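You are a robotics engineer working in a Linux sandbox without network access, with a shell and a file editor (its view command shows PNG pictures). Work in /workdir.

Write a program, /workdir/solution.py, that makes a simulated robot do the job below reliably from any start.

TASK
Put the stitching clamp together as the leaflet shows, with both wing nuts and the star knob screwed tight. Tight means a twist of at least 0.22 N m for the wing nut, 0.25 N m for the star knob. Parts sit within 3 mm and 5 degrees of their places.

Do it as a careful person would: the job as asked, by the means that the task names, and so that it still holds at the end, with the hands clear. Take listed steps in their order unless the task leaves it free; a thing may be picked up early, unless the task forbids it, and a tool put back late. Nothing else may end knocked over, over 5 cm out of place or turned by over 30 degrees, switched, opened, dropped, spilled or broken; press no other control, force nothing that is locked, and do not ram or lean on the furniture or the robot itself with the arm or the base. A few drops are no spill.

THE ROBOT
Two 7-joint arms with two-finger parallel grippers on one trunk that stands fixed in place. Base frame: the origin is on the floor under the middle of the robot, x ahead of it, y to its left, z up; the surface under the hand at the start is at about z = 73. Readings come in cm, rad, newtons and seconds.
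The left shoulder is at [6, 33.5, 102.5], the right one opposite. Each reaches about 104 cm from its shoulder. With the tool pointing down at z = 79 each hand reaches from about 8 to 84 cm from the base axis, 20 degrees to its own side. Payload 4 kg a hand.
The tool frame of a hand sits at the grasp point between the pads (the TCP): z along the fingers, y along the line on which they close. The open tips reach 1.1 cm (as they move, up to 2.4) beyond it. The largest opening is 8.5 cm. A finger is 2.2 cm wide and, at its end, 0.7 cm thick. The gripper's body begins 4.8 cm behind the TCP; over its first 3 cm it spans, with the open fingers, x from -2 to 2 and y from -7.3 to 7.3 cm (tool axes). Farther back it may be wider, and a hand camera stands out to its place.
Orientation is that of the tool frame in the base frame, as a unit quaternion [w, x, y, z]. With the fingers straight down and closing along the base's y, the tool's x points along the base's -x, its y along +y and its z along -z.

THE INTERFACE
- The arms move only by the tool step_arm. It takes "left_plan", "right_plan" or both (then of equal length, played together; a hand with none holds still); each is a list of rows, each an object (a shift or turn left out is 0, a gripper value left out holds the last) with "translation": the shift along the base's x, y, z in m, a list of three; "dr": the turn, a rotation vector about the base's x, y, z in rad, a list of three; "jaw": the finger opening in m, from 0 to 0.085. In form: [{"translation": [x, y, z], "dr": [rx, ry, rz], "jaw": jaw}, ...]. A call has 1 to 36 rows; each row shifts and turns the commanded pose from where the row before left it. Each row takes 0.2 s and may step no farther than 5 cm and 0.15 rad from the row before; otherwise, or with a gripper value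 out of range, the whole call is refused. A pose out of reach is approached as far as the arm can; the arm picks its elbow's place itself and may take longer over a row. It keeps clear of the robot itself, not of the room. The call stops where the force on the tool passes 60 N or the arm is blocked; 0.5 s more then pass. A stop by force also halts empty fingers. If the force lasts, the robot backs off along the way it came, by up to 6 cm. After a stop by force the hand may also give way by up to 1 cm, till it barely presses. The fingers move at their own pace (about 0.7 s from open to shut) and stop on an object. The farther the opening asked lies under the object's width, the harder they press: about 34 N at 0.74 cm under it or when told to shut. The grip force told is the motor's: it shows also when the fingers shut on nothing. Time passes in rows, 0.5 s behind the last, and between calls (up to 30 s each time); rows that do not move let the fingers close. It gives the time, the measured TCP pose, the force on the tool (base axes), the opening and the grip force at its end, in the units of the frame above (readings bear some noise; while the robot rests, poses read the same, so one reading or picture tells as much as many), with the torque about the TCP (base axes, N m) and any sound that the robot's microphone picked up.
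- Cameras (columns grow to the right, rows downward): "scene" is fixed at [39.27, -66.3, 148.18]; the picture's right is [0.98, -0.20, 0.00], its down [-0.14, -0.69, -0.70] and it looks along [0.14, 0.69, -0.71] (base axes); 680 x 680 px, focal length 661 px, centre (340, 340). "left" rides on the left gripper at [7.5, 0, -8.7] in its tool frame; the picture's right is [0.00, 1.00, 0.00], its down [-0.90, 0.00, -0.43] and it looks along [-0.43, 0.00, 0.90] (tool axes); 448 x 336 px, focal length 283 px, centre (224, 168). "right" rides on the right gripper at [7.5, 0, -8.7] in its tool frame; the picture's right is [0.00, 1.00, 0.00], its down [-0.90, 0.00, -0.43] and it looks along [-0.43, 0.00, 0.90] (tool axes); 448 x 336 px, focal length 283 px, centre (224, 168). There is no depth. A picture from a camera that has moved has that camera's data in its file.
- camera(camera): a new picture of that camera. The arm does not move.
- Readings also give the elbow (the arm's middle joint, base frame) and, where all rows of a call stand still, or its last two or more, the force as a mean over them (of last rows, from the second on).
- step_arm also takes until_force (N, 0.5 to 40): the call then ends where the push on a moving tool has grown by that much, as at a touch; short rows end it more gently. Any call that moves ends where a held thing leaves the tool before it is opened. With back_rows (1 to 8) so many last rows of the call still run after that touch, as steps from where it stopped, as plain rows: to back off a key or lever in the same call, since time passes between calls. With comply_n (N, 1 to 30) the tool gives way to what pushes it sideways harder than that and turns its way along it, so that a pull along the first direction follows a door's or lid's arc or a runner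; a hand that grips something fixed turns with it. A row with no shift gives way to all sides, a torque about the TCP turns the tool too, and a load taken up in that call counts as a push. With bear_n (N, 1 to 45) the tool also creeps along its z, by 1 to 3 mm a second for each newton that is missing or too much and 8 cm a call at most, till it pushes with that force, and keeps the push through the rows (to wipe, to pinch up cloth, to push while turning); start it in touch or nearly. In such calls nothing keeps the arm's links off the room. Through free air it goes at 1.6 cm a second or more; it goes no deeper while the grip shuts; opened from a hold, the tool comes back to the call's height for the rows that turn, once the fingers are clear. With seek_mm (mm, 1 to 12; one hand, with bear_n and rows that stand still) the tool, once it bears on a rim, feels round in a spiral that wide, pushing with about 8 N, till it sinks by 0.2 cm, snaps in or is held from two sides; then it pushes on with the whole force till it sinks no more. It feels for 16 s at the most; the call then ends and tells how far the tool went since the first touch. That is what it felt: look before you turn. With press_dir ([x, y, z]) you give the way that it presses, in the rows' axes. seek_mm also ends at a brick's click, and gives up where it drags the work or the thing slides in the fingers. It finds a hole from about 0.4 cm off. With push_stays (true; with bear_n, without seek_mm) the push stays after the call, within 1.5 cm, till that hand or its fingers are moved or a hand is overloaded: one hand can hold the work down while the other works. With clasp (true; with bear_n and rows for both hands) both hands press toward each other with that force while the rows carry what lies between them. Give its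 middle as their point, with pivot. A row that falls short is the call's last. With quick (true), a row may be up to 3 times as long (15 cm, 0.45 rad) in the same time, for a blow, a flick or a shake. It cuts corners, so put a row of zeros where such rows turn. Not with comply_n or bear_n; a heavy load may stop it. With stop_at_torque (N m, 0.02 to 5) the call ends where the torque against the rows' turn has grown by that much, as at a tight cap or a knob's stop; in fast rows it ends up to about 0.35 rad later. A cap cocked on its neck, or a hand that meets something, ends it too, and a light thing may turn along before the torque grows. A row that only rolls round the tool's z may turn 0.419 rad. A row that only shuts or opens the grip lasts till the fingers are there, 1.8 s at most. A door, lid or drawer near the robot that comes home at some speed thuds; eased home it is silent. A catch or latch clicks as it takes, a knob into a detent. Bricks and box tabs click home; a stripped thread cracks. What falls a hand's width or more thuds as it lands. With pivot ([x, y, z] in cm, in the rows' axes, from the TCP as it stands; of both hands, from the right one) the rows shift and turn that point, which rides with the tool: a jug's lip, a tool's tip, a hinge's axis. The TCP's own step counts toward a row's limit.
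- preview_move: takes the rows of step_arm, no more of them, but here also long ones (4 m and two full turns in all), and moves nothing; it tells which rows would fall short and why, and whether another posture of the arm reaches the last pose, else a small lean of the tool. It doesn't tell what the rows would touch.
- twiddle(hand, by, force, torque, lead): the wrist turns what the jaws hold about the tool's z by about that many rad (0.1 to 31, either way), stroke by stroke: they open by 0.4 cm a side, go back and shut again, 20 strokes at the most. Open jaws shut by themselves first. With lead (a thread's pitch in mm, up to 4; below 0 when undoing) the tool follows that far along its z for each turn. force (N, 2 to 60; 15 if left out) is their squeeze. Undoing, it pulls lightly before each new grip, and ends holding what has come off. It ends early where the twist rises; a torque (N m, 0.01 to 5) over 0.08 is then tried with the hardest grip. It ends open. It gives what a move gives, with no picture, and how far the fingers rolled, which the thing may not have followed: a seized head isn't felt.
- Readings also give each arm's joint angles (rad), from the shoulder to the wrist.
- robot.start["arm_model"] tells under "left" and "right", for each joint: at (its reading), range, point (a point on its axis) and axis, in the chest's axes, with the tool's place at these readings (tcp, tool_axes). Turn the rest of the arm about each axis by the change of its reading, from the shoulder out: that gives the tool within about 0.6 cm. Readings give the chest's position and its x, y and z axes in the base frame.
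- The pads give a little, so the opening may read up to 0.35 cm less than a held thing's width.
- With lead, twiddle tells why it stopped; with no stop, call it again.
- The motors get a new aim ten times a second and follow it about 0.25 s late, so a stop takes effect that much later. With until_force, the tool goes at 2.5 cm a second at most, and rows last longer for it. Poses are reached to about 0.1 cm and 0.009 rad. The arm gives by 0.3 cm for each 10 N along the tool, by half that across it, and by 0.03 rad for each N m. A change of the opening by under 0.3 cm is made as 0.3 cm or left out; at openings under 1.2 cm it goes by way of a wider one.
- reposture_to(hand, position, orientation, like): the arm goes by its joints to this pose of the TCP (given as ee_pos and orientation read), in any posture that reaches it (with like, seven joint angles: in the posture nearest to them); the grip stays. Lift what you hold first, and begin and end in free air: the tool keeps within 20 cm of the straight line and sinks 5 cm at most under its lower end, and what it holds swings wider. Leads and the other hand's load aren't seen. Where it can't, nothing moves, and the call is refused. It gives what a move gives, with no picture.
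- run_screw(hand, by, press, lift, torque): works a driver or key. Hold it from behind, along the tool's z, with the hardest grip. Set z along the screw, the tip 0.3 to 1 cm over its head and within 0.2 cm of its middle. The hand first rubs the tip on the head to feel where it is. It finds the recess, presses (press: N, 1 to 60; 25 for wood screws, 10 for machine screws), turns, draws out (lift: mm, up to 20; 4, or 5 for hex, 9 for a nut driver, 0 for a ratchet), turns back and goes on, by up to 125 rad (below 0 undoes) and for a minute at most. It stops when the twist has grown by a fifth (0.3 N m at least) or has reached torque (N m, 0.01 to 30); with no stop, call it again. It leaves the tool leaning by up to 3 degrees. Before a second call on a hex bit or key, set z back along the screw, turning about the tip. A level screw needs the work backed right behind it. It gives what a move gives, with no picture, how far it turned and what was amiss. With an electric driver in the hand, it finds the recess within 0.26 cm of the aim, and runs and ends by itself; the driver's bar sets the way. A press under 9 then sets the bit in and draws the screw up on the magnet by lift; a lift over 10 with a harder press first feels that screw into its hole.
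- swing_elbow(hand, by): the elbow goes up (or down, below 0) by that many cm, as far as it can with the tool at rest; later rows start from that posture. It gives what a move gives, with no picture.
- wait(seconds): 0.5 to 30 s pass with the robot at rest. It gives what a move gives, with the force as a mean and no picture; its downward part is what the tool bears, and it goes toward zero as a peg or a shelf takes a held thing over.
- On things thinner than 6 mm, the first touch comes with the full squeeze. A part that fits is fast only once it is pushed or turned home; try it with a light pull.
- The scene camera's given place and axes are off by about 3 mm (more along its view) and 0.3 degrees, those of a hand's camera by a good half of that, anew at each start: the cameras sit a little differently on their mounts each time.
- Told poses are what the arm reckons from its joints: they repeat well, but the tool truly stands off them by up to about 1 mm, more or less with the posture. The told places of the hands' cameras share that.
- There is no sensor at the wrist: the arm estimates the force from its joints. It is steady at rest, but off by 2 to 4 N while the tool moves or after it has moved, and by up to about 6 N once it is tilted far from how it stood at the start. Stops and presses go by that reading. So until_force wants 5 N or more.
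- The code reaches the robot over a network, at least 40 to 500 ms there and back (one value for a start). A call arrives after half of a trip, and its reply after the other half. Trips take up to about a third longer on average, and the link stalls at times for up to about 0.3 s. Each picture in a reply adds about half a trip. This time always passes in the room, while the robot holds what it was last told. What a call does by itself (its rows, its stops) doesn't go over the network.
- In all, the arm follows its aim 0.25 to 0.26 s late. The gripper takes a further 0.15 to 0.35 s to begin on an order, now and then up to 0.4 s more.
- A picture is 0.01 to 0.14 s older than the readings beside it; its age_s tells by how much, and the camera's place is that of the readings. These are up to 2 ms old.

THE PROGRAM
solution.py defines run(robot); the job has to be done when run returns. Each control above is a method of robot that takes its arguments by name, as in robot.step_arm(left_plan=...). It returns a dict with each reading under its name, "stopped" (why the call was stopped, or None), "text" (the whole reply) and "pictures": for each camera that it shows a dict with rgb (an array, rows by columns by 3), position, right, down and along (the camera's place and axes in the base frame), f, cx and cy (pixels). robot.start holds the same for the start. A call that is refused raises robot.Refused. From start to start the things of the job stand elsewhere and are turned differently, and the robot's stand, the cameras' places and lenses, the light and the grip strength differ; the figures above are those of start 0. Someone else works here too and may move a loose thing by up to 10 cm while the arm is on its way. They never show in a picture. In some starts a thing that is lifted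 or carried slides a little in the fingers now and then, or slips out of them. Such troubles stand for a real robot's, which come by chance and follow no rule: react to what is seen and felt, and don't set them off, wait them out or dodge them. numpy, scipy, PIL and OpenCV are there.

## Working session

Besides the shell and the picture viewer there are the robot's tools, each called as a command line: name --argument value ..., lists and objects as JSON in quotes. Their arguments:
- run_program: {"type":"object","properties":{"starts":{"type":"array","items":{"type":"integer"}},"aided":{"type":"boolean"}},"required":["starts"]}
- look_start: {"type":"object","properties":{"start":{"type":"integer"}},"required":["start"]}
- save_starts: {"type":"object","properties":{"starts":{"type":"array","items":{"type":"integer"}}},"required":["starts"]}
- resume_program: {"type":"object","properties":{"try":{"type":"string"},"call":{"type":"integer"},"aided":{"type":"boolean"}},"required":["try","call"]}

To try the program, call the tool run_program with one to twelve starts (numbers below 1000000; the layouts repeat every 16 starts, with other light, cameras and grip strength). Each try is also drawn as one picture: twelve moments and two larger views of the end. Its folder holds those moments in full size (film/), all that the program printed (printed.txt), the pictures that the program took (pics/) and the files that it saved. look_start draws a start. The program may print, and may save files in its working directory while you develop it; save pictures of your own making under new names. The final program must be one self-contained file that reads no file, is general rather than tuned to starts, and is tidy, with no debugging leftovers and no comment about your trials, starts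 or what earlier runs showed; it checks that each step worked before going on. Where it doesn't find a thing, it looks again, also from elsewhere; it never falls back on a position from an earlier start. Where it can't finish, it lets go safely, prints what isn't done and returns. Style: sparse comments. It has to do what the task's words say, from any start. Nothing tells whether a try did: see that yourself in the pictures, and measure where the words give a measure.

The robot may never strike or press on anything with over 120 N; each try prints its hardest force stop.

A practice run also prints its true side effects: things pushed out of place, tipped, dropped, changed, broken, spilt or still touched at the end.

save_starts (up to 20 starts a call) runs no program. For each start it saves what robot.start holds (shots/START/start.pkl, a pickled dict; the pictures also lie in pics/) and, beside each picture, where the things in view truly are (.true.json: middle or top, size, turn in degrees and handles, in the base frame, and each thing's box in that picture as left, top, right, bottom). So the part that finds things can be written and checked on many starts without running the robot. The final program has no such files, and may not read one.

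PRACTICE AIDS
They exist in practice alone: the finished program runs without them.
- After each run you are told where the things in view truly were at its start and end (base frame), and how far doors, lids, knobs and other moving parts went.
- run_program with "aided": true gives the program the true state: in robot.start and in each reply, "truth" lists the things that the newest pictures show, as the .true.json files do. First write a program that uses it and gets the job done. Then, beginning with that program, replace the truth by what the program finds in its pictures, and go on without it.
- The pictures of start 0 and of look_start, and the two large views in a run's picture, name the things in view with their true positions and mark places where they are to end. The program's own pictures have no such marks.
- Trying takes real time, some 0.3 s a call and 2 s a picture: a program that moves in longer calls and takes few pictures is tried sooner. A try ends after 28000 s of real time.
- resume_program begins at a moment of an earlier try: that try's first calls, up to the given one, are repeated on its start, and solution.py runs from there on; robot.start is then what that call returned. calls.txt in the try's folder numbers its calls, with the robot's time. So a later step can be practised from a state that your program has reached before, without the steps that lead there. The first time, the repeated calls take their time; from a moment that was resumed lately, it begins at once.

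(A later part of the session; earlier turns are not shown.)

run_program --starts '[48,49,50,51,52,53,54,55,56,57,58,59]' --aided false

```text
start 48: the program ran to its end; ended at 1107 s after 567 calls; force stops 0; side effects: none; picture: runs/028_start48/film.png
truly, at the start (base frame, cm): bolted clamp jaw middle [60.4, 2.7, 78.6], turned -89.0 degrees; spacer block middle [68.8, 33.4, 76.0], turned 36.0 degrees; leather shim middle [55.3, 29.3, 75.5], turned -89.0 degrees; jaw pad middle [46.3, 29.1, 75.5], turned -89.0 degrees; clamp spring middle [70.8, -26.7, 76.2], turned -157.0 degrees; drilled clamp jaw middle [49.4, 2.7, 77.0], turned -89.0 degrees; clamp washer middle [47.4, -19.4, 75.4], turned -89.0 degrees; clamp washer middle [47.5, -24.9, 75.4], turned -89.0 degrees; clamp washer middle [47.6, -30.4, 75.4], turned -89.0 degrees; wing nut middle [66.3, 3.6, 75.5], turned -67.0 degrees; wing nut middle [53.0, -26.1, 75.5], turned 17.0 degrees; star knob middle [62.7, -28.5, 75.7], turned -55.0 degrees; stitching clamp work board middle [56.4, 1.8, 74.9], turned -89.0 degrees
truly, at the end (base frame, cm): bolted clamp jaw middle [60.3, 2.7, 78.6], turned -90.0 degrees; spacer block middle [60.3, 10.2, 77.8], turned 90.0 degrees; leather shim middle [60.4, 10.2, 79.5], turned -90.0 degrees; jaw pad middle [60.3, -12.3, 77.7], turned 0.0 degrees; drilled clamp jaw middle [60.3, 1.0, 79.8], turned -90.0 degrees; clamp washer middle [60.3, 13.4, 81.6], turned -180.0 degrees; clamp washer middle [60.3, 7.0, 81.6], turned 2.0 degrees; clamp washer middle [60.3, -2.0, 81.6], turned -149.0 degrees; wing nut middle [60.3, 7.0, 82.7], turned -41.0 degrees; wing nut middle [60.3, 13.5, 82.7], turned -44.0 degrees; star knob middle [60.3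, -2.0, 82.9], turned -82.0 degrees

start 49: the program ran to its end; ended at 1209 s after 571 calls; force stops 0; side effects: none; picture: runs/028_start49/film.png
truly, at the start (base frame, cm): bolted clamp jaw middle [51.9, 4.8, 78.6], turned -91.0 degrees; spacer block middle [56.7, 31.5, 76.0], turned -89.0 degrees; leather shim middle [47.7, 31.7, 75.5], turned -91.0 degrees; jaw pad middle [38.7, 31.8, 75.5], turned -91.0 degrees; clamp spring middle [35.5, -2.3, 76.2], turned -135.0 degrees; drilled clamp jaw middle [40.9, 5.2, 77.0], turned -91.0 degrees; clamp washer middle [38.1, -16.7, 75.4], turned -91.0 degrees; clamp washer middle [38.0, -22.2, 75.4], turned -91.0 degrees; clamp washer middle [37.9, -27.7, 75.4], turned -91.0 degrees; wing nut middle [43.2, -25.0, 75.5], turned -136.0 degrees; wing nut middle [47.2, 1.9, 75.5], turned 88.0 degrees; star knob middle [53.6, -33.4, 74.4], turned 167.0 degrees; stitching clamp work board middle [47.9, 4.1, 74.9], turned -91.0 degrees
truly, at the end (base frame, cm): bolted clamp jaw middle [52.0, 5.0, 78.6], turned -92.0 degrees; spacer block middle [52.4, 12.5, 77.8], turned -92.0 degrees; jaw pad middle [51.4, -10.0, 77.7], turned -2.0 degrees; drilled clamp jaw middle [51.9, 3.2, 79.8], turned -92.0 degrees; clamp washer middle [51.8, 0.2, 81.6], turned -5.0 degrees; clamp washer middle [52.5, 15.7, 81.6], turned -163.0 degrees; clamp washer middle [52.2, 9.2, 81.6], turned -4.0 degrees; wing nut middle [52.5, 15.7, 82.7], turned -63.0 degrees; wing nut middle [52.2, 9.2, 82.7], turned 115.0 degrees; star knob middle [51.8, 0.3, 82.9], turned -172.0 degrees

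start 50: the program ran to its end; ended at 1204 s after 614 calls; force stops 0; side effects: none; picture: runs/028_start50/film.png
truly, at the start (base frame, cm): bolted clamp jaw middle [46.5, 0.4, 78.6], turned -90.0 degrees; spacer block middle [55.1, 31.3, 76.0], turned 157.0 degrees; leather shim middle [42.0, 27.1, 75.5], turned -90.0 degrees; jaw pad middle [33.0, 27.1, 75.5], turned -90.0 degrees; clamp spring middle [47.7, -22.8, 76.2], turned -34.0 degrees; drilled clamp jaw middle [35.5, 0.6, 77.0], turned -90.0 degrees; clamp washer middle [33.0, -21.4, 75.4], turned -90.0 degrees; clamp washer middle [33.0, -26.9, 75.4], turned -90.0 degrees; wing nut middle [40.9, -28.2, 75.5], turned -97.0 degrees; star knob middle [55.6, -24.8, 75.7], turned 30.0 degrees; stitching clamp leaflet middle [72.5, -2.9, 86.3], turned -93.0 degrees; stitching clamp work board middle [42.5, -0.4, 74.9], turned -90.0 degrees
truly, at the end (base frame, cm): bolted clamp jaw middle [46.9, -0.7, 78.6], turned -92.0 degrees; spacer block middle [47.3, 6.8, 77.8], turned 88.0 degrees; leather shim middle [47.3, 6.8, 79.5], turned 88.0 degrees; drilled clamp jaw middle [46.8, -2.5, 79.8], turned -93.0 degrees; clamp washer middle [47.4, 10.0, 81.6], turned 15.0 degrees; clamp washer middle [46.7, -5.4, 81.6], turned 53.0 degrees; clamp washer middle [47.1, 3.5, 81.6], turned 28.0 degrees; wing nut middle [47.1, 3.6, 82.7], turned -4.0 degrees; wing nut middle [47.4, 10.1, 82.7], turned 115.0 degrees
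jaw pad: the jaw pad slipped out of the fingers

start 51: the program ran to its end; ended at 1212 s after 617 calls; force stops 0; side effects: none; picture: runs/028_start51/film.png
truly, at the start (base frame, cm): bolted clamp jaw middle [53.6, 4.7, 78.6], turned 91.0 degrees; spacer block middle [67.6, 40.2, 75.6], turned -105.0 degrees; leather shim middle [50.5, 34.1, 75.5], turned -90.0 degrees; jaw pad middle [41.5, 34.1, 75.5], turned -90.0 degrees; clamp spring middle [54.9, -25.3, 76.2], turned -90.0 degrees; drilled clamp jaw middle [44.1, 7.6, 77.0], turned -90.0 degrees; clamp washer middle [41.7, -14.4, 75.4], turned -90.0 degrees; clamp washer middle [41.7, -19.9, 75.4], turned -90.0 degrees; clamp washer middle [41.7, -25.4, 75.4], turned -90.0 degrees; wing nut middle [66.0, -19.0, 75.5], turned 10.0 degrees; wing nut middle [64.4, 2.6, 75.5], turned -169.0 degrees; star knob middle [48.9, -25.3, 75.7], turned -37.0 degrees; stitching clamp work board middle [51.1, 6.6, 74.9], turned -90.0 degrees; stitching clamp leaflet middle [84.1, 5.7, 86.3], turned -93.0 degrees
truly, at the end (base frame, cm): bolted clamp jaw middle [53.5, 4.8, 78.6], turned 89.0 degrees; spacer block middle [53.3, -2.7, 77.8], turned -91.0 degrees; leather shim middle [53.3, -2.6, 79.5], turned 89.0 degrees; jaw pad middle [53.8, 19.8, 77.7], turned -1.0 degrees; drilled clamp jaw middle [53.4, 6.6, 79.8], turned 89.0 degrees; clamp washer middle [53.2, -6.0, 81.6], turned 53.0 degrees; clamp washer middle [53.4, 0.5, 81.6], turned 58.0 degrees; wing nut middle [53.2, -5.9, 82.7], turned 2.0 degrees; wing nut middle [53.4, 0.6, 82.7], turned 122.0 degrees; star knob middle [53.5, 9.6, 82.9], turned 6.0 degrees
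jaw pad: the jaw pad slipped out of the fingers
spacer: the left arm didn't get through

start 52: the program ran to its end; ended at 1182 s after 551 calls; force stops 0; side effects: none; picture: runs/028_start52/film.png
truly, at the start (base frame, cm): bolted clamp jaw middle [51.4, 6.3, 78.6], turned -91.0 degrees; spacer block middle [59.9, 34.2, 76.0], turned -76.0 degrees; leather shim middle [47.3, 33.1, 75.5], turned -91.0 degrees; jaw pad middle [38.3, 33.3, 75.5], turned -91.0 degrees; clamp spring middle [33.4, -22.8, 76.2], turned -3.0 degrees; drilled clamp jaw middle [40.4, 6.8, 77.0], turned -91.0 degrees; clamp washer middle [37.5, -15.2, 75.4], turned -91.0 degrees; clamp washer middle [37.4, -20.7, 75.4], turned -91.0 degrees; clamp washer middle [37.3, -26.2, 75.4], turned -91.0 degrees; wing nut middle [43.1, -25.5, 75.5], turned -18.0 degrees; wing nut middle [32.3, -8.3, 75.5], turned -146.0 degrees; star knob middle [59.3, -5.7, 75.7], turned 109.0 degrees; stitching clamp work board middle [47.3, 5.6, 74.9], turned -91.0 degrees; stitching clamp leaflet middle [77.9, -1.8, 86.3], turned -91.0 degrees
truly, at the end (base frame, cm): bolted clamp jaw middle [51.2, 6.3, 78.6], turned -92.0 degrees; spacer block middle [51.5, 13.7, 77.8], turned -92.0 degrees; leather shim middle [51.5, 13.7, 79.5], turned 88.0 degrees; jaw pad middle [50.6, -8.8, 77.7], turned -2.0 degrees; drilled clamp jaw middle [51.2, 4.6, 79.8], turned -92.0 degrees; clamp washer middle [51.0, 1.6, 81.6], turned 20.0 degrees; clamp washer middle [51.5, 17.1, 81.6], turned 158.0 degrees; clamp washer middle [51.3, 10.6, 81.6], turned 27.0 degrees; wing nut middle [51.3, 10.5, 82.7], turned 2.0 degrees; wing nut middle [51.6, 17.0, 82.7], turned -67.0 degrees; star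 knob middle [51.0, 1.5, 82.9], turned 14.0 degrees
wing nut: the wing nut has been moved

start 53: the program ran to its end; ended at 723 s after 343 calls; force stops 0; side effects: none; picture: runs/028_start53/film.png
truly, at the start (base frame, cm): bolted clamp jaw middle [51.5, -4.8, 78.6], turned -89.0 degrees; spacer block middle [57.4, 24.6, 76.0], turned -6.0 degrees; leather shim middle [46.5, 21.9, 75.5], turned -89.0 degrees; jaw pad middle [37.5, 21.7, 75.5], turned -89.0 degrees; clamp spring middle [60.9, -9.7, 76.2], turned 135.0 degrees; drilled clamp jaw middle [40.5, -4.7, 77.0], turned -89.0 degrees; clamp washer middle [38.5, -26.8, 75.4], turned -89.0 degrees; clamp washer middle [38.6, -32.3, 75.4], turned -89.0 degrees; clamp washer middle [38.7, -37.8, 75.4], turned -89.0 degrees; wing nut middle [31.3, -6.4, 74.2], turned -150.0 degrees; wing nut middle [61.2, -21.7, 75.5], turned -116.0 degrees; star knob middle [47.4, -32.3, 75.7], turned 102.0 degrees; stitching clamp work board middle [47.5, -5.6, 74.9], turned -89.0 degrees; stitching clamp leaflet middle [75.4, -6.6, 86.3], turned -90.0 degrees
truly, at the end (base frame, cm): bolted clamp jaw middle [52.4, -4.5, 77.0], turned -83.0 degrees; spacer block middle [50.8, 2.8, 77.0], turned -83.0 degrees; leather shim middle [52.6, 3.0, 77.0], turned 97.0 degrees; jaw pad middle [53.6, -19.5, 77.0], turned 18.0 degrees; clamp spring middle [52.5, -9.3, 76.8], turned 97.0 degrees; drilled clamp jaw middle [58.3, 11.4, 75.5], turned 90.0 degrees; clamp washer middle [38.5, -26.8, 75.4], turned -89.0 degrees; clamp washer middle [38.6, -32.3, 75.4], turned -89.0 degrees; clamp washer middle [38.7, -37.8, 75.4], turned -89.0 degrees; wing nut middle [31.3, -6.4, 74.2], turned -150.0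 degrees; wing nut middle [61.2, -21.7, 75.5], turned -116.0 degrees; star knob middle [47.4, -32.3, 75.7], turned 102.0 degrees
spring: the spring doesn't sit on its place
drilled jaw: the bolted jaw isn't where it was
drilled jaw: the bolted jaw isn't found
drilled jaw: the bolted jaw isn't found
drilled jaw: the bolted jaw isn't found
drilled jaw: the bolted jaw isn't found
drilled jaw: the bolted jaw isn't found
Not done: drilled jaw, washer, washer, washer, wing nut, wing nut, star knob

start 54: the program ran to its end; ended at 1186 s after 603 calls; force stops 0; side effects: none; picture: runs/028_start54/film.png
truly, at the start (base frame, cm): bolted clamp jaw middle [46.5, 10.4, 78.6], turned -90.0 degrees; spacer block middle [59.6, 39.5, 75.3], turned 88.0 degrees; leather shim middle [42.0, 37.1, 75.5], turned -90.0 degrees; jaw pad middle [33.0, 37.1, 75.5], turned -90.0 degrees; clamp spring middle [37.7, -22.5, 76.2], turned -48.0 degrees; drilled clamp jaw middle [35.5, 10.6, 77.0], turned -90.0 degrees; clamp washer middle [33.0, -11.4, 75.4], turned -90.0 degrees; clamp washer middle [33.0, -16.9, 75.4], turned -90.0 degrees; clamp washer middle [33.0, -22.4, 75.4], turned -90.0 degrees; wing nut middle [24.6, 4.1, 73.6], turned -64.0 degrees; wing nut middle [39.3, -26.3, 74.0], turned -4.0 degrees; star knob middle [48.7, -21.2, 75.7], turned -134.0 degrees; stitching clamp work board middle [42.5, 9.6, 74.9], turned -90.0 degrees; stitching clamp leaflet middle [71.9, 1.0, 86.3], turned -94.0 degrees
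truly, at the end (base frame, cm): bolted clamp jaw middle [51.0, 27.6, 77.0], turned 30.0 degrees; spacer block middle [44.2, 24.5, 77.1], turned -150.0 degrees; leather shim middle [45.1, 23.0, 77.1], turned 30.0 degrees; jaw pad middle [63.6, 35.8, 76.9], turned -127.0 degrees; clamp spring middle [55.0, 30.6, 77.1], turned -149.0 degrees; drilled clamp jaw middle [53.2, 27.5, 77.1], turned 30.0 degrees; clamp washer middle [60.8, 24.2, 73.1], turned 15.0 degrees; clamp washer middle [50.8, 20.1, 74.6], turned -43.0 degrees; wing nut middle [39.5, -20.1, 75.3], turned -119.0 degrees; wing nut middle [43.9, 18.6, 77.1], turned 30.0 degrees; star knob middle [48.7, -21.3, 75.7], turned -134.0 degrees
wing nut: the left arm didn't get through
wing nut: the wing nut slipped out of the fingers
wing nut: the bolted jaw isn't found
wing nut: the bolted jaw isn't found
wing nut: the bolted jaw isn't found
wing nut: the bolted jaw isn't found
Not done: wing nut, star knob

start 55: the program ran to its end; ended at 1053 s after 519 calls; force stops 0; side effects: none; picture: runs/028_start55/film.png
truly, at the start (base frame, cm): bolted clamp jaw middle [50.7, 4.6, 78.6], turned -89.0 degrees; spacer block middle [58.9, 38.2, 76.0], turned -109.0 degrees; leather shim middle [45.8, 31.3, 75.5], turned -89.0 degrees; jaw pad middle [36.8, 31.1, 75.5], turned -89.0 degrees; clamp spring middle [51.1, -28.7, 76.2], turned 14.0 degrees; drilled clamp jaw middle [39.7, 4.7, 77.0], turned -89.0 degrees; clamp washer middle [37.6, -17.4, 75.4], turned -89.0 degrees; clamp washer middle [37.7, -22.9, 75.4], turned -89.0 degrees; clamp washer middle [37.8, -28.4, 75.4], turned -89.0 degrees; wing nut middle [53.0, -20.2, 75.5], turned 42.0 degrees; wing nut middle [58.4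, -4.9, 75.5], turned -28.0 degrees; star knob middle [57.9, -13.7, 75.7], turned 26.0 degrees; stitching clamp work board middle [46.7, 3.8, 74.9], turned -89.0 degrees; stitching clamp leaflet middle [75.9, 6.2, 86.3], turned -88.0 degrees
truly, at the end (base frame, cm): bolted clamp jaw middle [50.7, 4.7, 78.6], turned -90.0 degrees; spacer block middle [50.6, 12.2, 77.8], turned 90.0 degrees; leather shim middle [50.6, 12.2, 79.5], turned -90.0 degrees; jaw pad middle [50.6, -10.3, 77.7], turned 0.0 degrees; drilled clamp jaw middle [50.7, 2.9, 79.8], turned -90.0 degrees; clamp washer middle [50.6, -0.1, 81.6], turned -30.0 degrees; clamp washer middle [50.7, 15.4, 81.6], turned 17.0 degrees; clamp washer middle [50.7, 8.9, 81.6], turned 1.0 degrees; wing nut middle [50.7, 15.5, 82.7], turned -7.0 degrees; wing nut middle [50.7, 9.0, 82.7], turned -94.0 degrees; star knob middle [50.6, 0.0, 82.9], turned 24.0 degrees

start 56: the program ran to its end; ended at 1099 s after 566 calls; force stops 0; side effects: none; picture: runs/028_start56/film.png
truly, at the start (base frame, cm): bolted clamp jaw middle [45.3, -0.4, 78.6], turned 92.0 degrees; spacer block middle [47.8, 32.0, 76.0], turned -42.0 degrees; leather shim middle [35.9, 26.0, 75.5], turned -90.0 degrees; jaw pad middle [26.9, 26.1, 75.5], turned -90.0 degrees; clamp spring middle [22.4, -23.2, 76.2], turned 5.0 degrees; drilled clamp jaw middle [29.2, -0.4, 77.0], turned -90.0 degrees; clamp washer middle [26.5, -22.4, 75.4], turned -90.0 degrees; clamp washer middle [26.4, -27.9, 75.4], turned -90.0 degrees; clamp washer middle [26.4, -33.4, 75.4], turned -90.0 degrees; wing nut middle [49.4, -20.8, 75.5], turned -37.0 degrees; wing nut middle [35.9, -17.7, 75.5], turned -8.0 degrees; star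 knob middle [47.1, -27.0, 75.7], turned -29.0 degrees; stitching clamp leaflet middle [66.0, -9.0, 86.3], turned -99.0 degrees; stitching clamp work board middle [36.2, -1.5, 74.9], turned -90.0 degrees
truly, at the end (base frame, cm): bolted clamp jaw middle [45.3, -0.4, 78.6], turned 89.0 degrees; spacer block middle [45.3, -8.0, 77.8], turned -91.0 degrees; leather shim middle [45.3, -8.0, 79.5], turned 89.0 degrees; jaw pad middle [45.6, 14.6, 77.7], turned 179.0 degrees; drilled clamp jaw middle [45.3, 1.3, 79.8], turned 89.0 degrees; clamp washer middle [45.2, -11.2, 81.6], turned 89.0 degrees; clamp washer middle [45.3, -4.7, 81.6], turned 180.0 degrees; wing nut middle [45.1, -11.2, 82.7], turned 173.0 degrees; wing nut middle [45.3, -4.7, 82.7], turned 0.0 degrees; star knob middle [45.4, 4.3, 82.9], turned 179.0 degrees

start 57: the program ran to its end; ended at 1044 s after 503 calls; force stops 0; side effects: none; picture: runs/028_start57/film.png
truly, at the start (base frame, cm): bolted clamp jaw middle [44.3, -8.6, 78.6], turned 85.0 degrees; spacer block middle [49.8, 23.4, 76.0], turned 14.0 degrees; leather shim middle [37.0, 17.1, 75.5], turned -90.0 degrees; jaw pad middle [28.0, 17.1, 75.5], turned -90.0 degrees; clamp spring middle [50.4, -42.6, 76.2], turned -159.0 degrees; drilled clamp jaw middle [30.5, -9.4, 77.0], turned -90.0 degrees; clamp washer middle [28.0, -31.4, 75.4], turned -90.0 degrees; clamp washer middle [28.0, -36.9, 75.4], turned -90.0 degrees; clamp washer middle [28.0, -42.4, 75.4], turned -90.0 degrees; wing nut middle [32.5, -34.8, 75.5], turned -175.0 degrees; wing nut middle [44.9, -29.5, 75.5], turned 176.0 degrees; star knob middle [34.2, -40.4, 75.7], turned -28.0 degrees; stitching clamp work board middle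 [37.5, -10.4, 74.9], turned -90.0 degrees; stitching clamp leaflet middle [64.5, -21.5, 86.3], turned -91.0 degrees
truly, at the end (base frame, cm): bolted clamp jaw middle [44.1, -8.7, 78.6], turned 83.0 degrees; spacer block middle [43.2, -16.2, 77.8], turned -97.0 degrees; leather shim middle [43.2, -16.2, 79.5], turned 83.0 degrees; jaw pad middle [46.0, 6.2, 77.7], turned -7.0 degrees; drilled clamp jaw middle [44.2, -6.9, 79.8], turned 83.0 degrees; clamp washer middle [42.7, -19.4, 81.6], turned -158.0 degrees; clamp washer middle [43.5, -12.9, 81.6], turned 150.0 degrees; wing nut middle [42.7, -19.4, 82.7], turned 173.0 degrees; wing nut middle [43.5, -12.9, 82.7], turned -170.0 degrees; star knob middle [44.7, -4.0, 82.9], turned 0.0 degrees

start 58: the program ran to its end; ended at 1658 s after 826 calls; force stops 0; side effects: none; picture: runs/028_start58/film.png
truly, at the start (base frame, cm): bolted clamp jaw middle [61.4, 0.8, 78.6], turned -89.0 degrees; spacer block middle [72.6, 33.2, 75.9], turned -34.0 degrees; leather shim middle [56.5, 27.4, 75.5], turned -89.0 degrees; jaw pad middle [47.5, 27.3, 75.5], turned -89.0 degrees; clamp spring middle [40.6, -12.7, 73.7], turned 94.0 degrees; drilled clamp jaw middle [50.4, 0.8, 77.0], turned -89.0 degrees; clamp washer middle [48.3, -21.2, 75.4], turned -89.0 degrees; clamp washer middle [48.4, -26.7, 75.4], turned -89.0 degrees; clamp washer middle [48.5, -32.2, 75.4], turned -89.0 degrees; wing nut middle [70.6, -5.0, 75.5], turned 65.0 degrees; wing nut middle [44.4, -36.2, 74.0], turned 169.0 degrees; star knob middle [62.0, -33.2, 75.7], turned -87.0 degrees; stitching clamp work board middle [57.4, -0.1, 74.9], turned -89.0 degrees; stitching clamp leaflet middle [85.6, -2.6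, 86.3], turned -88.0 degrees
truly, at the end (base frame, cm): bolted clamp jaw middle [62.5, -0.1, 78.6], turned -92.0 degrees; spacer block middle [62.8, 7.4, 77.8], turned -92.0 degrees; jaw pad middle [61.9, -15.0, 77.7], turned 177.0 degrees; drilled clamp jaw middle [62.4, -1.8, 79.8], turned -92.0 degrees; clamp washer middle [62.4, -4.8, 81.6], turned -151.0 degrees; clamp washer middle [62.5, 4.2, 81.6], turned -1.0 degrees; clamp washer middle [62.8, 10.7, 81.6], turned -18.0 degrees; wing nut middle [62.6, 4.2, 82.7], turned 104.0 degrees; wing nut middle [62.8, 10.7, 82.7], turned -59.0 degrees; star knob middle [62.3, -4.8, 82.9], turned -61.0 degrees
spacer: the wing nut has been moved
drilled jaw: the drilled jaw slipped out of the fingers
star knob: the star knob doesn't go on
star knob: the star knob isn't found
star knob: the star knob isn't found

start 59: the program ran to its end; ended at 982 s after 523 calls; force stops 0; side effects: none; picture: runs/028_start59/film.png
truly, at the start (base frame, cm): bolted clamp jaw middle [46.5, -9.0, 78.6], turned -89.0 degrees; spacer block middle [53.6, 25.0, 76.0], turned 35.0 degrees; leather shim middle [41.6, 17.6, 75.5], turned -89.0 degrees; jaw pad middle [32.6, 17.5, 75.5], turned -89.0 degrees; clamp spring middle [46.6, -30.4, 76.2], turned 104.0 degrees; drilled clamp jaw middle [35.5, -9.0, 77.0], turned -89.0 degrees; clamp washer middle [33.4, -31.0, 75.4], turned -89.0 degrees; clamp washer middle [33.5, -36.5, 75.4], turned -89.0 degrees; clamp washer middle [33.6, -42.0, 75.4], turned -89.0 degrees; wing nut middle [26.1, -35.0, 74.0], turned -93.0 degrees; wing nut middle [56.1, -11.7, 75.5], turned 30.0 degrees; star knob middle [56.0, -17.7, 75.7], turned -94.0 degrees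; stitching clamp leaflet middle [71.3, -14.4, 86.3], turned -94.0 degrees; stitching clamp work board middle [42.6, -9.8, 74.9], turned -89.0 degrees
truly, at the end (base frame, cm): bolted clamp jaw middle [46.4, -9.1, 78.6], turned -90.0 degrees; spacer block middle [46.5, -1.7, 77.8], turned -90.0 degrees; leather shim middle [46.5, -1.7, 79.5], turned 90.0 degrees; drilled clamp jaw middle [46.5, -10.9, 79.8], turned -90.0 degrees; clamp washer middle [46.5, -13.9, 81.6], turned -180.0 degrees; clamp washer middle [46.4, -4.9, 81.6], turned 32.0 degrees; clamp washer middle [46.4, 1.6, 81.6], turned 31.0 degrees; wing nut middle [46.4, 1.6, 82.7], turned 176.0 degrees; wing nut middle [46.4, -4.9, 82.7], turned -10.0 degrees; star knob middle [46.4, -13.9, 82.9], turned 172.0 degrees
```

View /workdir/runs/028_start53/film.png

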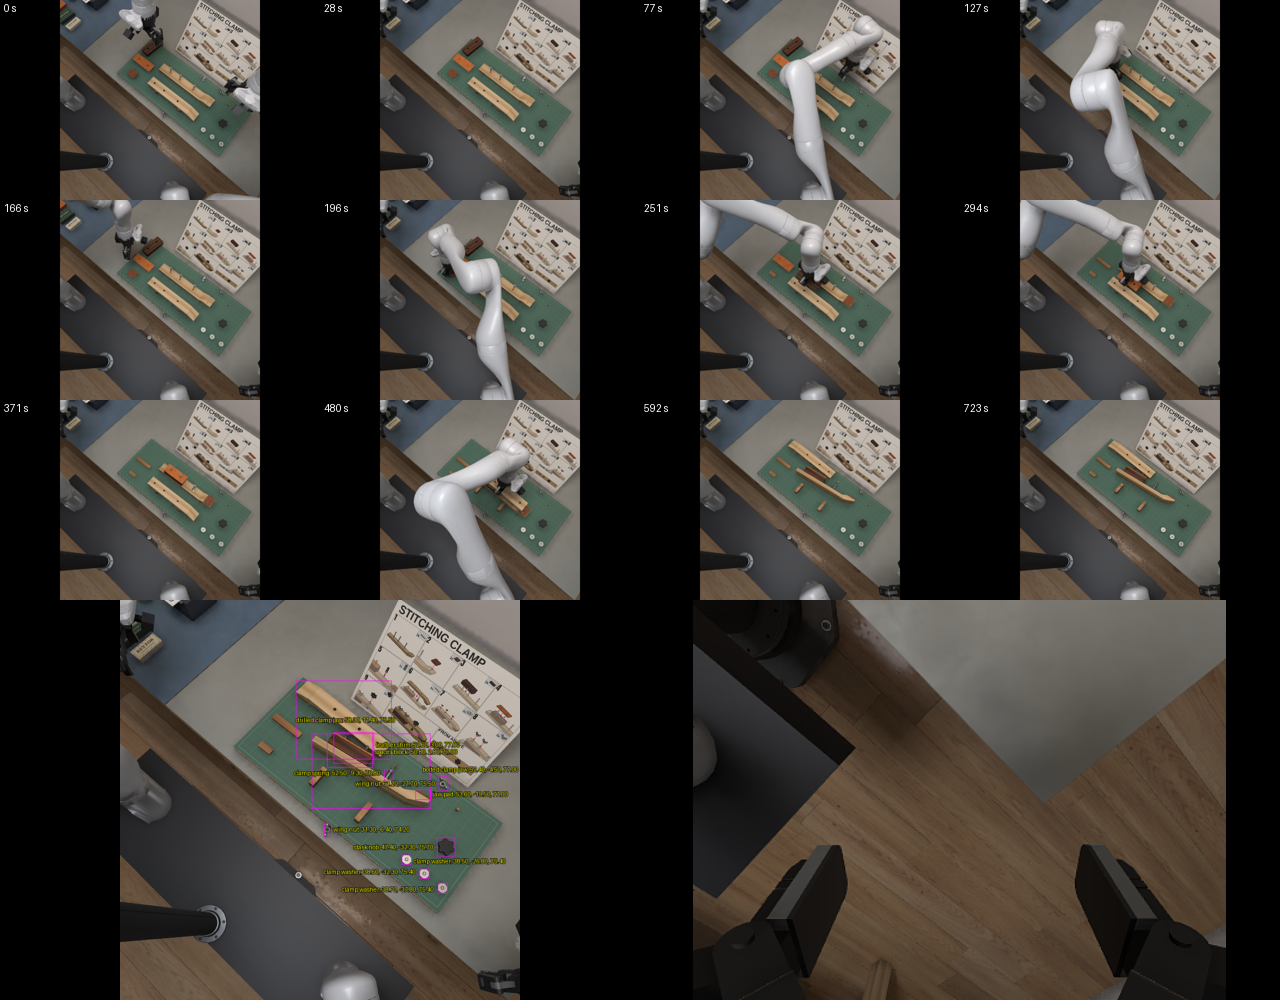

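View /workdir/runs/028_start54/film.png

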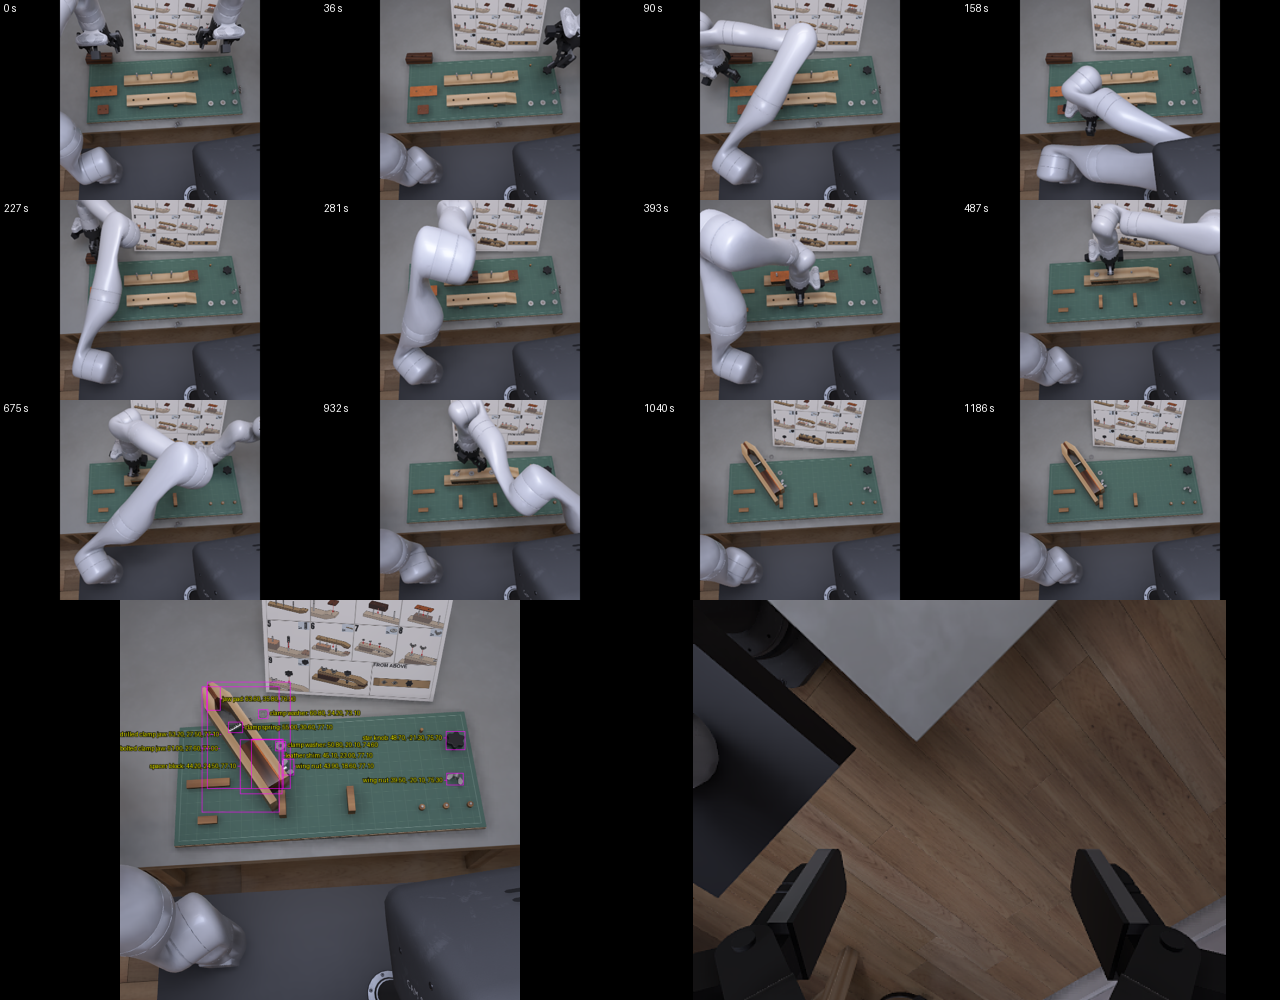

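```bash
cd /workdir; ls runs/028_start53 runs/028_start53/film; ls runs/028_start53/pics | wc -l; head -30 runs/028_start53/calls.txt
```

```text
runs/028_start53:
calls.txt
film
film.png
pics
printed.txt
solution.py

runs/028_start53/film:
00_0s.png
01_28s.png
02_77s.png
03_127s.png
04_166s.png
05_196s.png
06_251s.png
07_294s.png
08_371s.png
09_480s.png
10_592s.png
11_723s.png
244
1 5.6 s step_arm
2 8.3 s reposture_to
3 12.8 s step_arm
4 14.7 s reposture_to
5 17.5 s step_arm
6 17.7 s camera
7 19.5 s step_arm
8 19.7 s camera
9 21.5 s step_arm
10 21.7 s camera
11 23.6 s step_arm
12 23.8 s camera
13 27.6 s step_arm
14 29.5 s reposture_to
15 32.3 s step_arm
16 32.5 s camera
17 34.5 s step_arm
18 34.7 s camera
19 36.6 s step_arm
20 36.8 s camera
21 38.6 s step_arm
22 38.9 s camera
23 71.5 s step_arm
24 71.7 s camera
25 74.1 s step_arm
26 74.3 s camera
27 76.9 s step_arm
28 77.2 s camera
29 90.9 s step_arm
30 91.1 s camera
```

```bash
cd /workdir/dev/src; wc -l *; cat i_job.py
```

```text
   85 a_geom.py
  110 b_shape.py
  200 c_parts.py
  160 d_vision.py
   28 dev_log.py
  210 e_find.py
  170 f_hand.py
  249 g_plan.py
  266 h_room.py
  405 i_job.py
 1883 total


# ---------------------------------------------------------------- the job

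# the twist is read with much noise: so many readings in a row, with a mean over so many N m, count as tight
TIGHT, TWIST_GUARD = ((4, 0.42), (2, 0.6), (1, 0.85)), 0.45


class Job(Workplace):
    def first_in_reach(self, ways, thing, end_of):
        part = thing.part  #DEV
        for _, hand, start, grasp, end in (ways[2 * (thing.misses // 2):] or ways)[:8]:
            self.use(hand)
            tools = (start @ grasp.T, end_of(end) @ settled(grasp))
            if hand.reaches(*(T for tool in tools for T in (shifted(tool, Z * 7), tool, shifted(tool, Z * 7)))):
                log("  way", part.name, round(_, 1), hand.name, "pitch", grasp.pitch, grasp.grip, grasp.opening, P(end_of(end)))  #DEV
                return hand, start, grasp, end
        return None

    def fetch(self, thing, seat):
        """Takes a part so that it can go on its seat, if need be after putting it down elsewhere."""
        for _ in range(9):
            views = self.inspect(thing)
            planner = Planner(self.hands, thing.part, Relief(self.bodies(thing)), self.base @ seat)
            ways = planner.direct_ways(thing.T)
            way = self.first_in_reach(ways, thing, lambda yaw: planner.seat @ flat_pose(0, 0, 0, yaw))
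            try:
                if way:
                    hand, thing.T, grasp, yaw = way
                    self.pick(hand, thing, grasp, views)
                    return hand, seat @ flat_pose(0, 0, 0, yaw)
                self.relay(thing, planner, views)
            except Missed:
                thing.misses += 1
                log("  MISSED")  #DEV
        raise Trouble(f"the {thing.part.name} can't be taken")

    def relay(self, thing, planner, views):
        way = self.first_in_reach(planner.relay_ways(thing), thing, lambda T: T)
        if not way:
            return self.drag(thing, planner)
        hand, thing.T, grasp, place = way
        self.pick(hand, thing, grasp, views)
        self.put_down(hand, place)
        thing.T = flat_pose(*place[:3, 3], yaw_of(place)) if tilt_of(place) < 0.52 else place
        thing.relays += 1
        self.things.append(thing)

    def drag(self, thing, planner):
        """Slides a part out from where the fingers can't get round it."""
        top = carry(thing.T, thing.part.shape.hull)[:, 2].max()
        low = Relief(body for body in self.bodies(thing) if body[:, 2].min() < top)
        for _, hand, T, shift in planner.drags(thing, low, BOARD.at(self.board))[:40:5]:
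            self.use(hand)
            if hand.reaches(shifted(T, 7 * Z), T, shifted(T, shift)):
                log("  drag", thing.part.name, round(_, 1), hand.name, P(T), shift.round(1))  #DEV
                self.travel(hand, raised_to(shifted(T, Z), top + 3.5), 0)
                hand.move(shifted(T, -0.5 * Z), pace=0.4, until_force=5)
                hand.shift(shift, pace=1, bear_n=7, press_dir=[0, 0, -1])
                hand.shift(10 * Z)
                hand.aim, thing.T, thing.doubt = hand.tool, shifted(thing.T, shift / 2), shift / 3
                return
        raise Trouble(f"the {thing.part.name} can't be taken")

    def make_room(self):
        """Moves small parts away that would be much harder to take beside the finished stack."""
        stack = [body for part, seat in STEPS if part.face for body in part.shape.at(self.base @ seat)]
        for thing in [t for t in self.things if not t.part.face]:
            seat = self.base @ next(seat for part, seat in STEPS if part is thing.part)
            bodies = self.bodies(thing)
            now, later = (Planner(self.hands, thing.part, Relief(bodies + more), seat) for more in ([], stack))
            near = (np.abs(carry(inverse(self.base), thing.middle())[:2]) < (22, 10)).all()
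            if near and later.ease(thing) > now.ease(thing) + 2:
                self.relay(thing, now, self.inspect(thing))

    def pick(self, hand, thing, grasp, views):
        part, grip = thing.part, grasp.grip
        between = part.shape.hull * [abs(grasp.pitch) < 0.1 or not part.face, 1, 1]
        back = pose(-Z * (2.5 + finger_reach(grip.width) - carry(inverse(grasp.T), between)[:, 2].min()))
        self.travel(hand, thing.T @ grasp.T @ back, grasp.opening)
        last, blockers = hand.look(), self.blockers(thing.middle(), thing)
        spread = np.multiply(freedom(part, thing.T), (1, 1, 1, 1, 1, part.period > 0 or tilt_of(thing.T) > 0.1))
        thing.T, _ = fit(part.shape, thing.T, [v for v in views if v.hand is hand] + [last], spread, blockers=blockers)
        share, length = agreement(part.shape, thing.T, [last], blockers)
        log("  last look", P(thing.T), round(share, 2), round(length))  #DEV
        if share < 0.3 and length > 12:
            raise Trouble(f"the {part.name} has been moved")
        goal = thing.T @ grasp.T
        hand.go(goal @ back @ pose(2 * Z))
        if not hand.move(goal, pace=1, until_force=10) and norm(hand.tool[:3, 3] - goal[:3, 3]) > 0.35:
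            raise Trouble(f"the fingers met something beside the {part.name}")
        if grasp.grounded:
            hand.grip(grip.width + 0.65)
            hand.shift(-0.6 * Z, pace=0.07, until_force=5)
        # squeezed hard while it rests, a washer's thin rim goes under the fingertips
        gently = grasp.grounded and part is WASHER
        hand.grip((grip.width - 0.27) * gently)
        held = inverse(hand.tool) @ thing.T @ flat_pose(0, 0, 0, grip.skew)
        if gently:
            hand.shift(0.6 * Z, pace=0.3)
            hand.grip(0)
        if not -0.25 - grip.slack < hand.opening - grip.width < 0.25:
            self.let_go(hand)
            raise Missed(f"the fingers didn't close on the {part.name}")
        hand.load = Load(part, shifted(held, -Y * held[1, 3]), hand.opening)
        self.things.remove(thing)
        hand.go(shifted(hand.aim, Z), pace=0.5)

    def let_go(self, hand, rise=6.0):
        hand.load = None
        hand.grip(hand.opening + 1.2)
        hand.shift(Z * rise)

    def put_down(self, hand, place):
        part, held, _ = hand.load
        goal = place @ inverse(held)
        self.travel(hand, shifted(goal, Z * 1.5))
        hand.move(shifted(goal, Z * -0.5), pace=0.25, until_force=5)
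        if hand.tool[2, 3] > goal[2, 3] + 1:
            raise Trouble(f"the {part.name} can't be put down there")
        hand.shift(Z * 0.1)
        self.let_go(hand)

    def in_hand(self, hand, view):
        """Where the part sits between the fingers, which it may have slid in."""
        part, held, _ = hand.load
        how = {"axes": view.tool[:3, :3], "reaches": (3, 2, 1.5)}
        T, share = fit(part.shape, view.tool @ held, [view], (0.05, 0.02, 0.01, 0.005, 0.005, 0.03), **how)
        log_truth(hand, view.tool @ held, T, share)  #DEV
        # with a small part, a shift along the line of sight hardly shows
        xs, loose, margin = ((-0.6, -0.3, 0, 0.3, 0.6), 0.2, 0.1) if part.face else ((0,), 0.05, 0.18)
        pivot = Z * (finger_reach(hand.opening) - 1) if part.face else carry(held, part.shape.middle)
        pitch = 0.12 if part.face else 0.25 * (part is WASHER)
        guesses = [view.tool @ shifted(turned(held, pivot, Y * by), (x, 0, z))
                   for x, z, by in itertools.product(xs, (0, 0.3, 0.6), {-pitch, 0, pitch})]
        slid, better = best_fit(part.shape, guesses, [view], (loose, 0.02, 0.15, 0.005, pitch / 3, 0.03), **how)
        log("  held", P(inverse(held) @ inverse(view.tool) @ T), round(share, 2), "slid", P(inverse(held) @ inverse(view.tool) @ slid), round(better, 2))  #DEV
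        return inverse(view.tool) @ (slid if better > share + margin else T)

    def sight(self, hand, seat):
        """Looks past the held part at the clamp from two sides; gives the tool's pose with the part on its seat."""
        part, held, _ = hand.load
        goal, relief, views, seen = self.base @ seat @ inverse(held), Relief(self.bodies()), [], []
        hover = shifted(goal, Z * (max(entry_height(part, seat), 2) + 1.5 - part.shape.hull[:, 2].min()))
        aside, ahead = (7, 1) if part.face and part is not PAD else (4, -2.5)
        nearer = math.copysign(1, (hand.aim - hover)[:3, 3] @ hover[:3, 1])
        for sign in (nearer, -nearer):
            shifts = [hover[:3, 1] * sign * aside * share + hover[:3, 0] * ahead for share in (1, 0.6, 0.2)]
            for T in [*(shifted(hover, by * [1, 1, 0]) for by in shifts), hover]:
                if T is hover or hand.strain(T) + relief.tightness(T, gripper_cloud(round(hand.opening))) < 3:
                    self.travel(hand, T)
                    views.append(hand.look())
                    seen.append(self.in_hand(hand, views[-1]))
                    break
        gone = (seen[0] - seen[1])[:3, 3]
        held = shifted(seen[1], gone / 2) if norm(gone) < 0.1 else seen[1]
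        hand.load = hand.load._replace(held=held)
        for view in views:
            view.fingers = view.fingers + [half_spaces(body) for body in part.shape.at(view.tool @ held)]
        self.refit_base(views)
        return self.base @ seat @ inverse(held)

    def feel_in(self, hand, entry, enough):
        """Lowers the part onto the pins or bolts, rubbing it round in widening circles till it sinks."""
        hand.shift(Z * (entry - 0.55 - hand.tool[2, 3]), pace=0.12, until_force=5)
        touch, at = hand.tool[2, 3], np.zeros(3)
        log("  touch depth", round(entry - touch, 2))  #DEV
        if entry - touch > enough:
            return True
        for radius in (0.12, 0.18, 0.24, 0.3):
            ring = at_height(circle(radius, 10), -0.2)
            hand.play([(step, STILL[1]) for step in np.diff([at, *ring], axis=0)])
            at = ring[-1]
            log("  circle", radius, "sank", round(touch - hand.tool[2, 3], 2))  #DEV
            if touch - hand.tool[2, 3] > 0.11:
                hand.shift((hand.tool - hand.aim)[:3, 3] * [1, 1, 0])
                return True
        return False

    def put_on(self, hand, seat):
        part = hand.load.part
        entry = entry_height(part, seat)
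        for _ in range(3):
            goal = self.sight(hand, seat)
            hover = shifted(goal, Z * (entry + 1.3 - part.shape.hull[:, 2].min()))
            self.travel(hand, hover)
            hand.home_in(shifted(goal, Z * (entry + 0.3)), hand.load.held[:3, 3])
            entered = self.feel_in(hand, goal[2, 3] + entry, 0.18 if part.threaded or part is PAD else 0.4)
            if entered and part.threaded:
                self.start_thread(hand)
            elif entered:
                hand.move(pose([*hand.aim[:2, 3], goal[2, 3] - 0.3], hand.aim[:3, :3]), pace=0.4, until_force=10)
            left = hand.tool[2, 3] - goal[2, 3]
            log("  left to go", round(left, 2))  #DEV
            if left < np.clip(entry - 0.4, 0.24, 0.85) or entered and part.threaded:
                return self.let_go(hand, entry + 4.5)
            hand.go(raised_to(hand.aim, hover[2, 3]), pace=1.5)
        raise Trouble(f"the {part.name} doesn't go on")

    def start_thread(self, hand):
        hand.shift(Z * -0.15)
        axis = (hand.aim @ hand.load.held)[:3, 3]
        poses = [shifted(turned(hand.aim, axis, -Z * a), -Z * a * THREAD_PITCH / (2 * PI))
                 for a in np.linspace(0, Planner.SCREW_START, 29)]
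        hand.play(steps_between(poses), stop_at_torque=TWIST_GUARD)

    def look_at_seat(self, part, seat, hands=None):
        """The part's pose on its pins or bolt, in the bolted jaw's frame; None if it isn't there."""
        entry = entry_height(part, seat)
        views = self.look_round(carry(self.base @ seat, Z * part.shape.hull[:, 2].max()), (), 9, 2, hands)
        if part.face:
            base = self.refit_base(views, self.clamp_with((part, seat)))
        else:
            radius, _, top = part.shape.hull.max(0)
            reach = np.vstack([at_height(circle(radius, 12), z) for z in (0, top + entry * part.threaded)])
            base = self.refit_base(views, blockers=[half_spaces(carry(self.base @ seat, reach))])
        heights = [*np.arange(0, entry, 0.4 if part.threaded else 1), entry]
        yaws = np.arange(0, part.period, 0.26) if part.threaded else (0,)
        guesses = [base @ seat @ flat_pose(0, 0, z, yaw) for z in heights for yaw in yaws]
        beside = [body for t in self.things if t.part is not part and norm(t.middle() - (base @ seat)[:3, 3]) < 4
                  for body in t.part.shape.at(t.T)]
        blockers = [half_spaces(body) for body in self.clamp.shape.at(base) + beside]
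        spread = (0.1, 0.1, 0.2, 0.01, 0.01, 0.2 if part.threaded else 0.03)
        T, share = best_fit(part.shape, guesses, views, spread, reaches=(4, 2.5, 1.5), blockers=blockers)
        T = inverse(base) @ T
        log("  on seat", part.name, P(inverse(seat) @ T), round(share, 2))  #DEV
        # the outline of a thin plate is much like that of the face under it
        coloured = part not in (PAD, SHIM) or any(shows_colour(view, part, base @ T) for view in views)
        log("  coloured", coloured)  #DEV
        return T if share > 0.5 and coloured else None

    def hold_clamp(self, seat):
        """One hand grips an end of the clamp; gives the other hand, which is to turn the nut or knob."""
        relief, ways = Relief(self.bodies()), []
        roles, ends = (self.hands, self.hands[::-1]), ((1, 13.5, 6.6), (-1, -12, 7))
        for (holder, turner), (end, x, z), lean in itertools.product(roles, ends, (0.7, 0.5)):
            hold = self.base @ pose((x, 0, z), oriented(Y * end * lean, PI * (end < 0)))
            sweep = [turner.upright_at(carry(self.base @ seat, 3 * Z), roll) for roll in (-1.6, -0.8, 0, 0.8, 1.6)]
            cost = max(turner.strain(T) + relief.tightness(shifted(T, Z), gripper_cloud(5)) for T in sweep)
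            crossed = (hold[1, 3] - sweep[0][1, 3]) * holder.side < 0
            if abs(x - seat[0, 3]) > 15:
                cost += holder.strain(hold) + relief.tightness(hold, gripper_cloud(7)) - lean + 10 * crossed
                ways.append((cost, holder, turner, hold))
        for cost, holder, turner, hold in sorted(ways, key=lambda way: way[0]):
            log("  hold", holder.name, round(cost, 1))  #DEV
            if cost < NEVER:
                self.use(holder)
                if holder.reaches(shifted(hold, 6 * Z), hold):
                    self.travel(holder, shifted(hold, 6 * Z), 7.0)
                    holder.move(hold, pace=1, until_force=10)
                    holder.grip(0)
                    if abs(holder.opening - 5) > 0.3:
                        raise Trouble("the clamp isn't gripped")
                    self.holder = holder
                    return turner
        raise Trouble("the clamp can't be held")

    def screw_home(self, hand, part, T, seat):
        """Turns the nut or knob by half turns, and gently once it bears. True if it ends tight."""
        grip, wide = part.grips[0], 2 * part.shape.hull[:, 0].max() + 0.85
        above = grip.tips + 0.25 + finger_reach(grip.width)
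        point, lowest = carry(self.base, [seat[0, 3], 0, T[2, 3] + above]), self.base[2, 3] + seat[2, 3] + above
        end = hand.posture(pose(point, DOWN)).middle - PI / 2
        start = pose(point, oriented(np.zeros(3), end + PI - (end + PI - yaw_of(self.base @ T)) % part.period))

        def roll(angle, sink=0.0):
            count = math.ceil(abs(angle) / 0.41)
            return [(-Z * sink / count, hand.aim[:3, 2] * angle / count)] * count

        self.travel(hand, shifted(start, 3 * Z), wide)
        hand.home_in(shifted(start, 2.5 * Z))
        if not hand.shift(-2.5 * Z, pace=1, until_force=10) and hand.tool[2, 3] > point[2] + 0.3:
            raise Trouble(f"the fingers met the {part.name}")
        hand.grip(0)
        to_go, press, twists = (T[2, 3] - seat[2, 3]) / THREAD_PITCH * 2 * PI + 6 * PI, 0.12, None
        to_go = min(to_go, DEV.get("turn", NEVER))  #DEV
        while to_go > 0:
            if hand.posture(hand.aim).yaw < end + 0.06:
                hand.play([(*STILL, wide)] + roll(-PI) + [(*STILL, 0)])
            if not grip.width - 0.4 < hand.opening < wide - 0.3:
                raise Trouble(f"the {part.name} isn't gripped")
            angle = min(hand.posture(hand.aim).yaw - end, PI if twists is None else 0.13)
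            sink = np.clip(hand.aim[2, 3] - lowest, 0, angle * THREAD_PITCH / (2 * PI) + press)
            to_go, press = to_go - angle, 0
            if twists is None:
                through = hand.play(roll(angle, sink), stop_at_torque=TWIST_GUARD)
                if through and hand.torque - np.median([0, *hand.idle_torques]) < 0.25:
                    hand.idle_torques.append(hand.torque)
                else:
                    twists = []
                continue
            hand.play(roll(angle) + [STILL])
            twists.append(hand.torque - np.median([0, *hand.idle_torques]))
            log("  twist", round(twists[-1], 2), round(np.mean(twists[-4:]), 2), hand.opening)  #DEV
            if any(len(twists) >= count and np.mean(twists[-count:]) > twist for count, twist in TIGHT):
                return True
            if len(twists) > 5 and np.mean(twists[-6:]) < 0.05:
                twists = None
        return False

    def tighten(self, part, seat):
        """Gives the nut's or knob's pose once it is tight on its washer."""
        hand, tight = self.hold_clamp(seat), False
        for _ in range(4):
            T = self.look_at_seat(part, seat, [hand])
            if T is None:
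                raise Trouble(f"the {part.name} isn't on its bolt")
            if tight and T[2, 3] < seat[2, 3] + 0.25:
                self.free_hands()
                return T
            tight = self.screw_home(hand, part, T, seat)
            self.let_go(hand)
            if "turn" in DEV:  #DEV
                self.free_hands()  #DEV
                return T  #DEV
        raise Trouble(f"the {part.name} doesn't come tight")

    def free_hands(self):
        """Puts down what is held, lets go of the clamp and takes both hands away."""
        for hand in sorted(self.hands, key=lambda h: h is self.holder):
            if hand.load:
                self.unload(hand)
            elif not hand.parked and hand.opening < WIDEST - 0.5:
                self.let_go(hand)
            if hand is self.holder:
                self.holder = None
            self.park(hand)

    def unload(self, hand):
        part, held, width = hand.load
        planner = Planner(self.hands, part, Relief(self.bodies()), self.base)
        grasp = Grasp(inverse(held), part.grips[0]._replace(width=round(width, 1), spare=1), 0, round(width + 1.5), 0)
        pitch = math.atan2(held[0, 2], -held[2, 2])
        ways = sorted(planner.set_downs(hand, grasp, float(np.clip(pitch, -0.75, 0.75))), key=lambda way: way[0])
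        for _, place in ways[:30:10]:
            try:
                return self.put_down(hand, place)
            except Trouble:
                if not hand.load:
                    return None
        hand.shift(-15 * Z, pace=0.5, until_force=5)
        return self.let_go(hand)

    def check_washer(self, x):
        """Makes sure that the washer is still on the bolt at x; if it isn't, its step is due again."""
        washer = self.fitted.pop(next(i for i, (part, T) in enumerate(self.fitted) if part is WASHER and T[0, 3] == x))
        self.todo.insert(0, washer)
        self.clamp = self.clamp_with()
        if not sits_on(washer[1], self.look_at_seat(*washer), WASHER):
            raise Trouble("its washer has come off")
        self.add_to_clamp(*washer)

    def carry_out(self, part, seat, attempt):
        T = None
        if attempt or part in self.missing():
            lost_at = next((hand.tool[:3, 3] for hand in self.hands if attempt and not hand.parked), None)
            self.free_hands()
            places = self.survey((0, 0, 7, -7, 4, 0)[attempt])
            T = self.look_at_seat(part, seat) if attempt else None
            if T is None:
                self.search(*places, lost_at)
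        if part is SPACER and attempt < 2 and T is None:
            self.make_room()
        if T is None or not (part.threaded or sits_on(seat, T, part)):
            if T is not None:
                self.things = [t for t in self.things if t.part is not part or not part.face]
                self.things.append(Thing(part, self.base @ T))
            things = sorted((t for t in self.things if t.part is part), key=lambda t: t.middle()[2] < BOARD_TOP + 4)
            if not things:
                raise Trouble(f"the {part.name} isn't found")
            if part.threaded:
                self.check_washer(seat[0, 3])
            self.put_on(*self.fetch(things[attempt // 2 % len(things)] if T is None else self.things[-1], seat))
            if not part.threaded and not sits_on(seat, self.look_at_seat(part, seat), part):
                raise Trouble(f"the {part.name} doesn't sit on its place")
        self.add_to_clamp(part, self.tighten(part, seat) if part.threaded else seat)


def sits_on(seat, T, part):
    if T is None:
        return False
    off = inverse(seat) @ T
    return norm(off[:3, 3]) < 0.28 and tilt_of(off) < 0.08 and (not part.period or abs(yaw_of(off)) < 0.08)


def run(robot):
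    job, attempt, troubles = Job(robot), 0, 0
    DEV.get("begin", id)(job)  #DEV
    while job.todo and attempt < 6 and troubles < 25:
        if len(job.fitted) >= DEV.get("steps", 11):  #DEV
            break  #DEV
        part, seat = job.todo[0]
        try:
            log("STEP", part.name, attempt)  #DEV
            job.carry_out(part, seat, attempt)
            attempt = 0
        except Exception as trouble:
            attempt, troubles = attempt + 1, troubles + 1
            print(f"{part.name}: {trouble}")
            log("TROUBLE", trouble, "" if isinstance(trouble, Trouble) else traceback.format_exc())  #DEV
    if job.todo:
        print("Not done:", ", ".join(part.name for part, _ in job.todo))
    with contextlib.suppress(Trouble, robot.Refused):
        job.free_hands()
    log("END", len(job.fitted), "real", round(time.time() - T0))  #DEV
```

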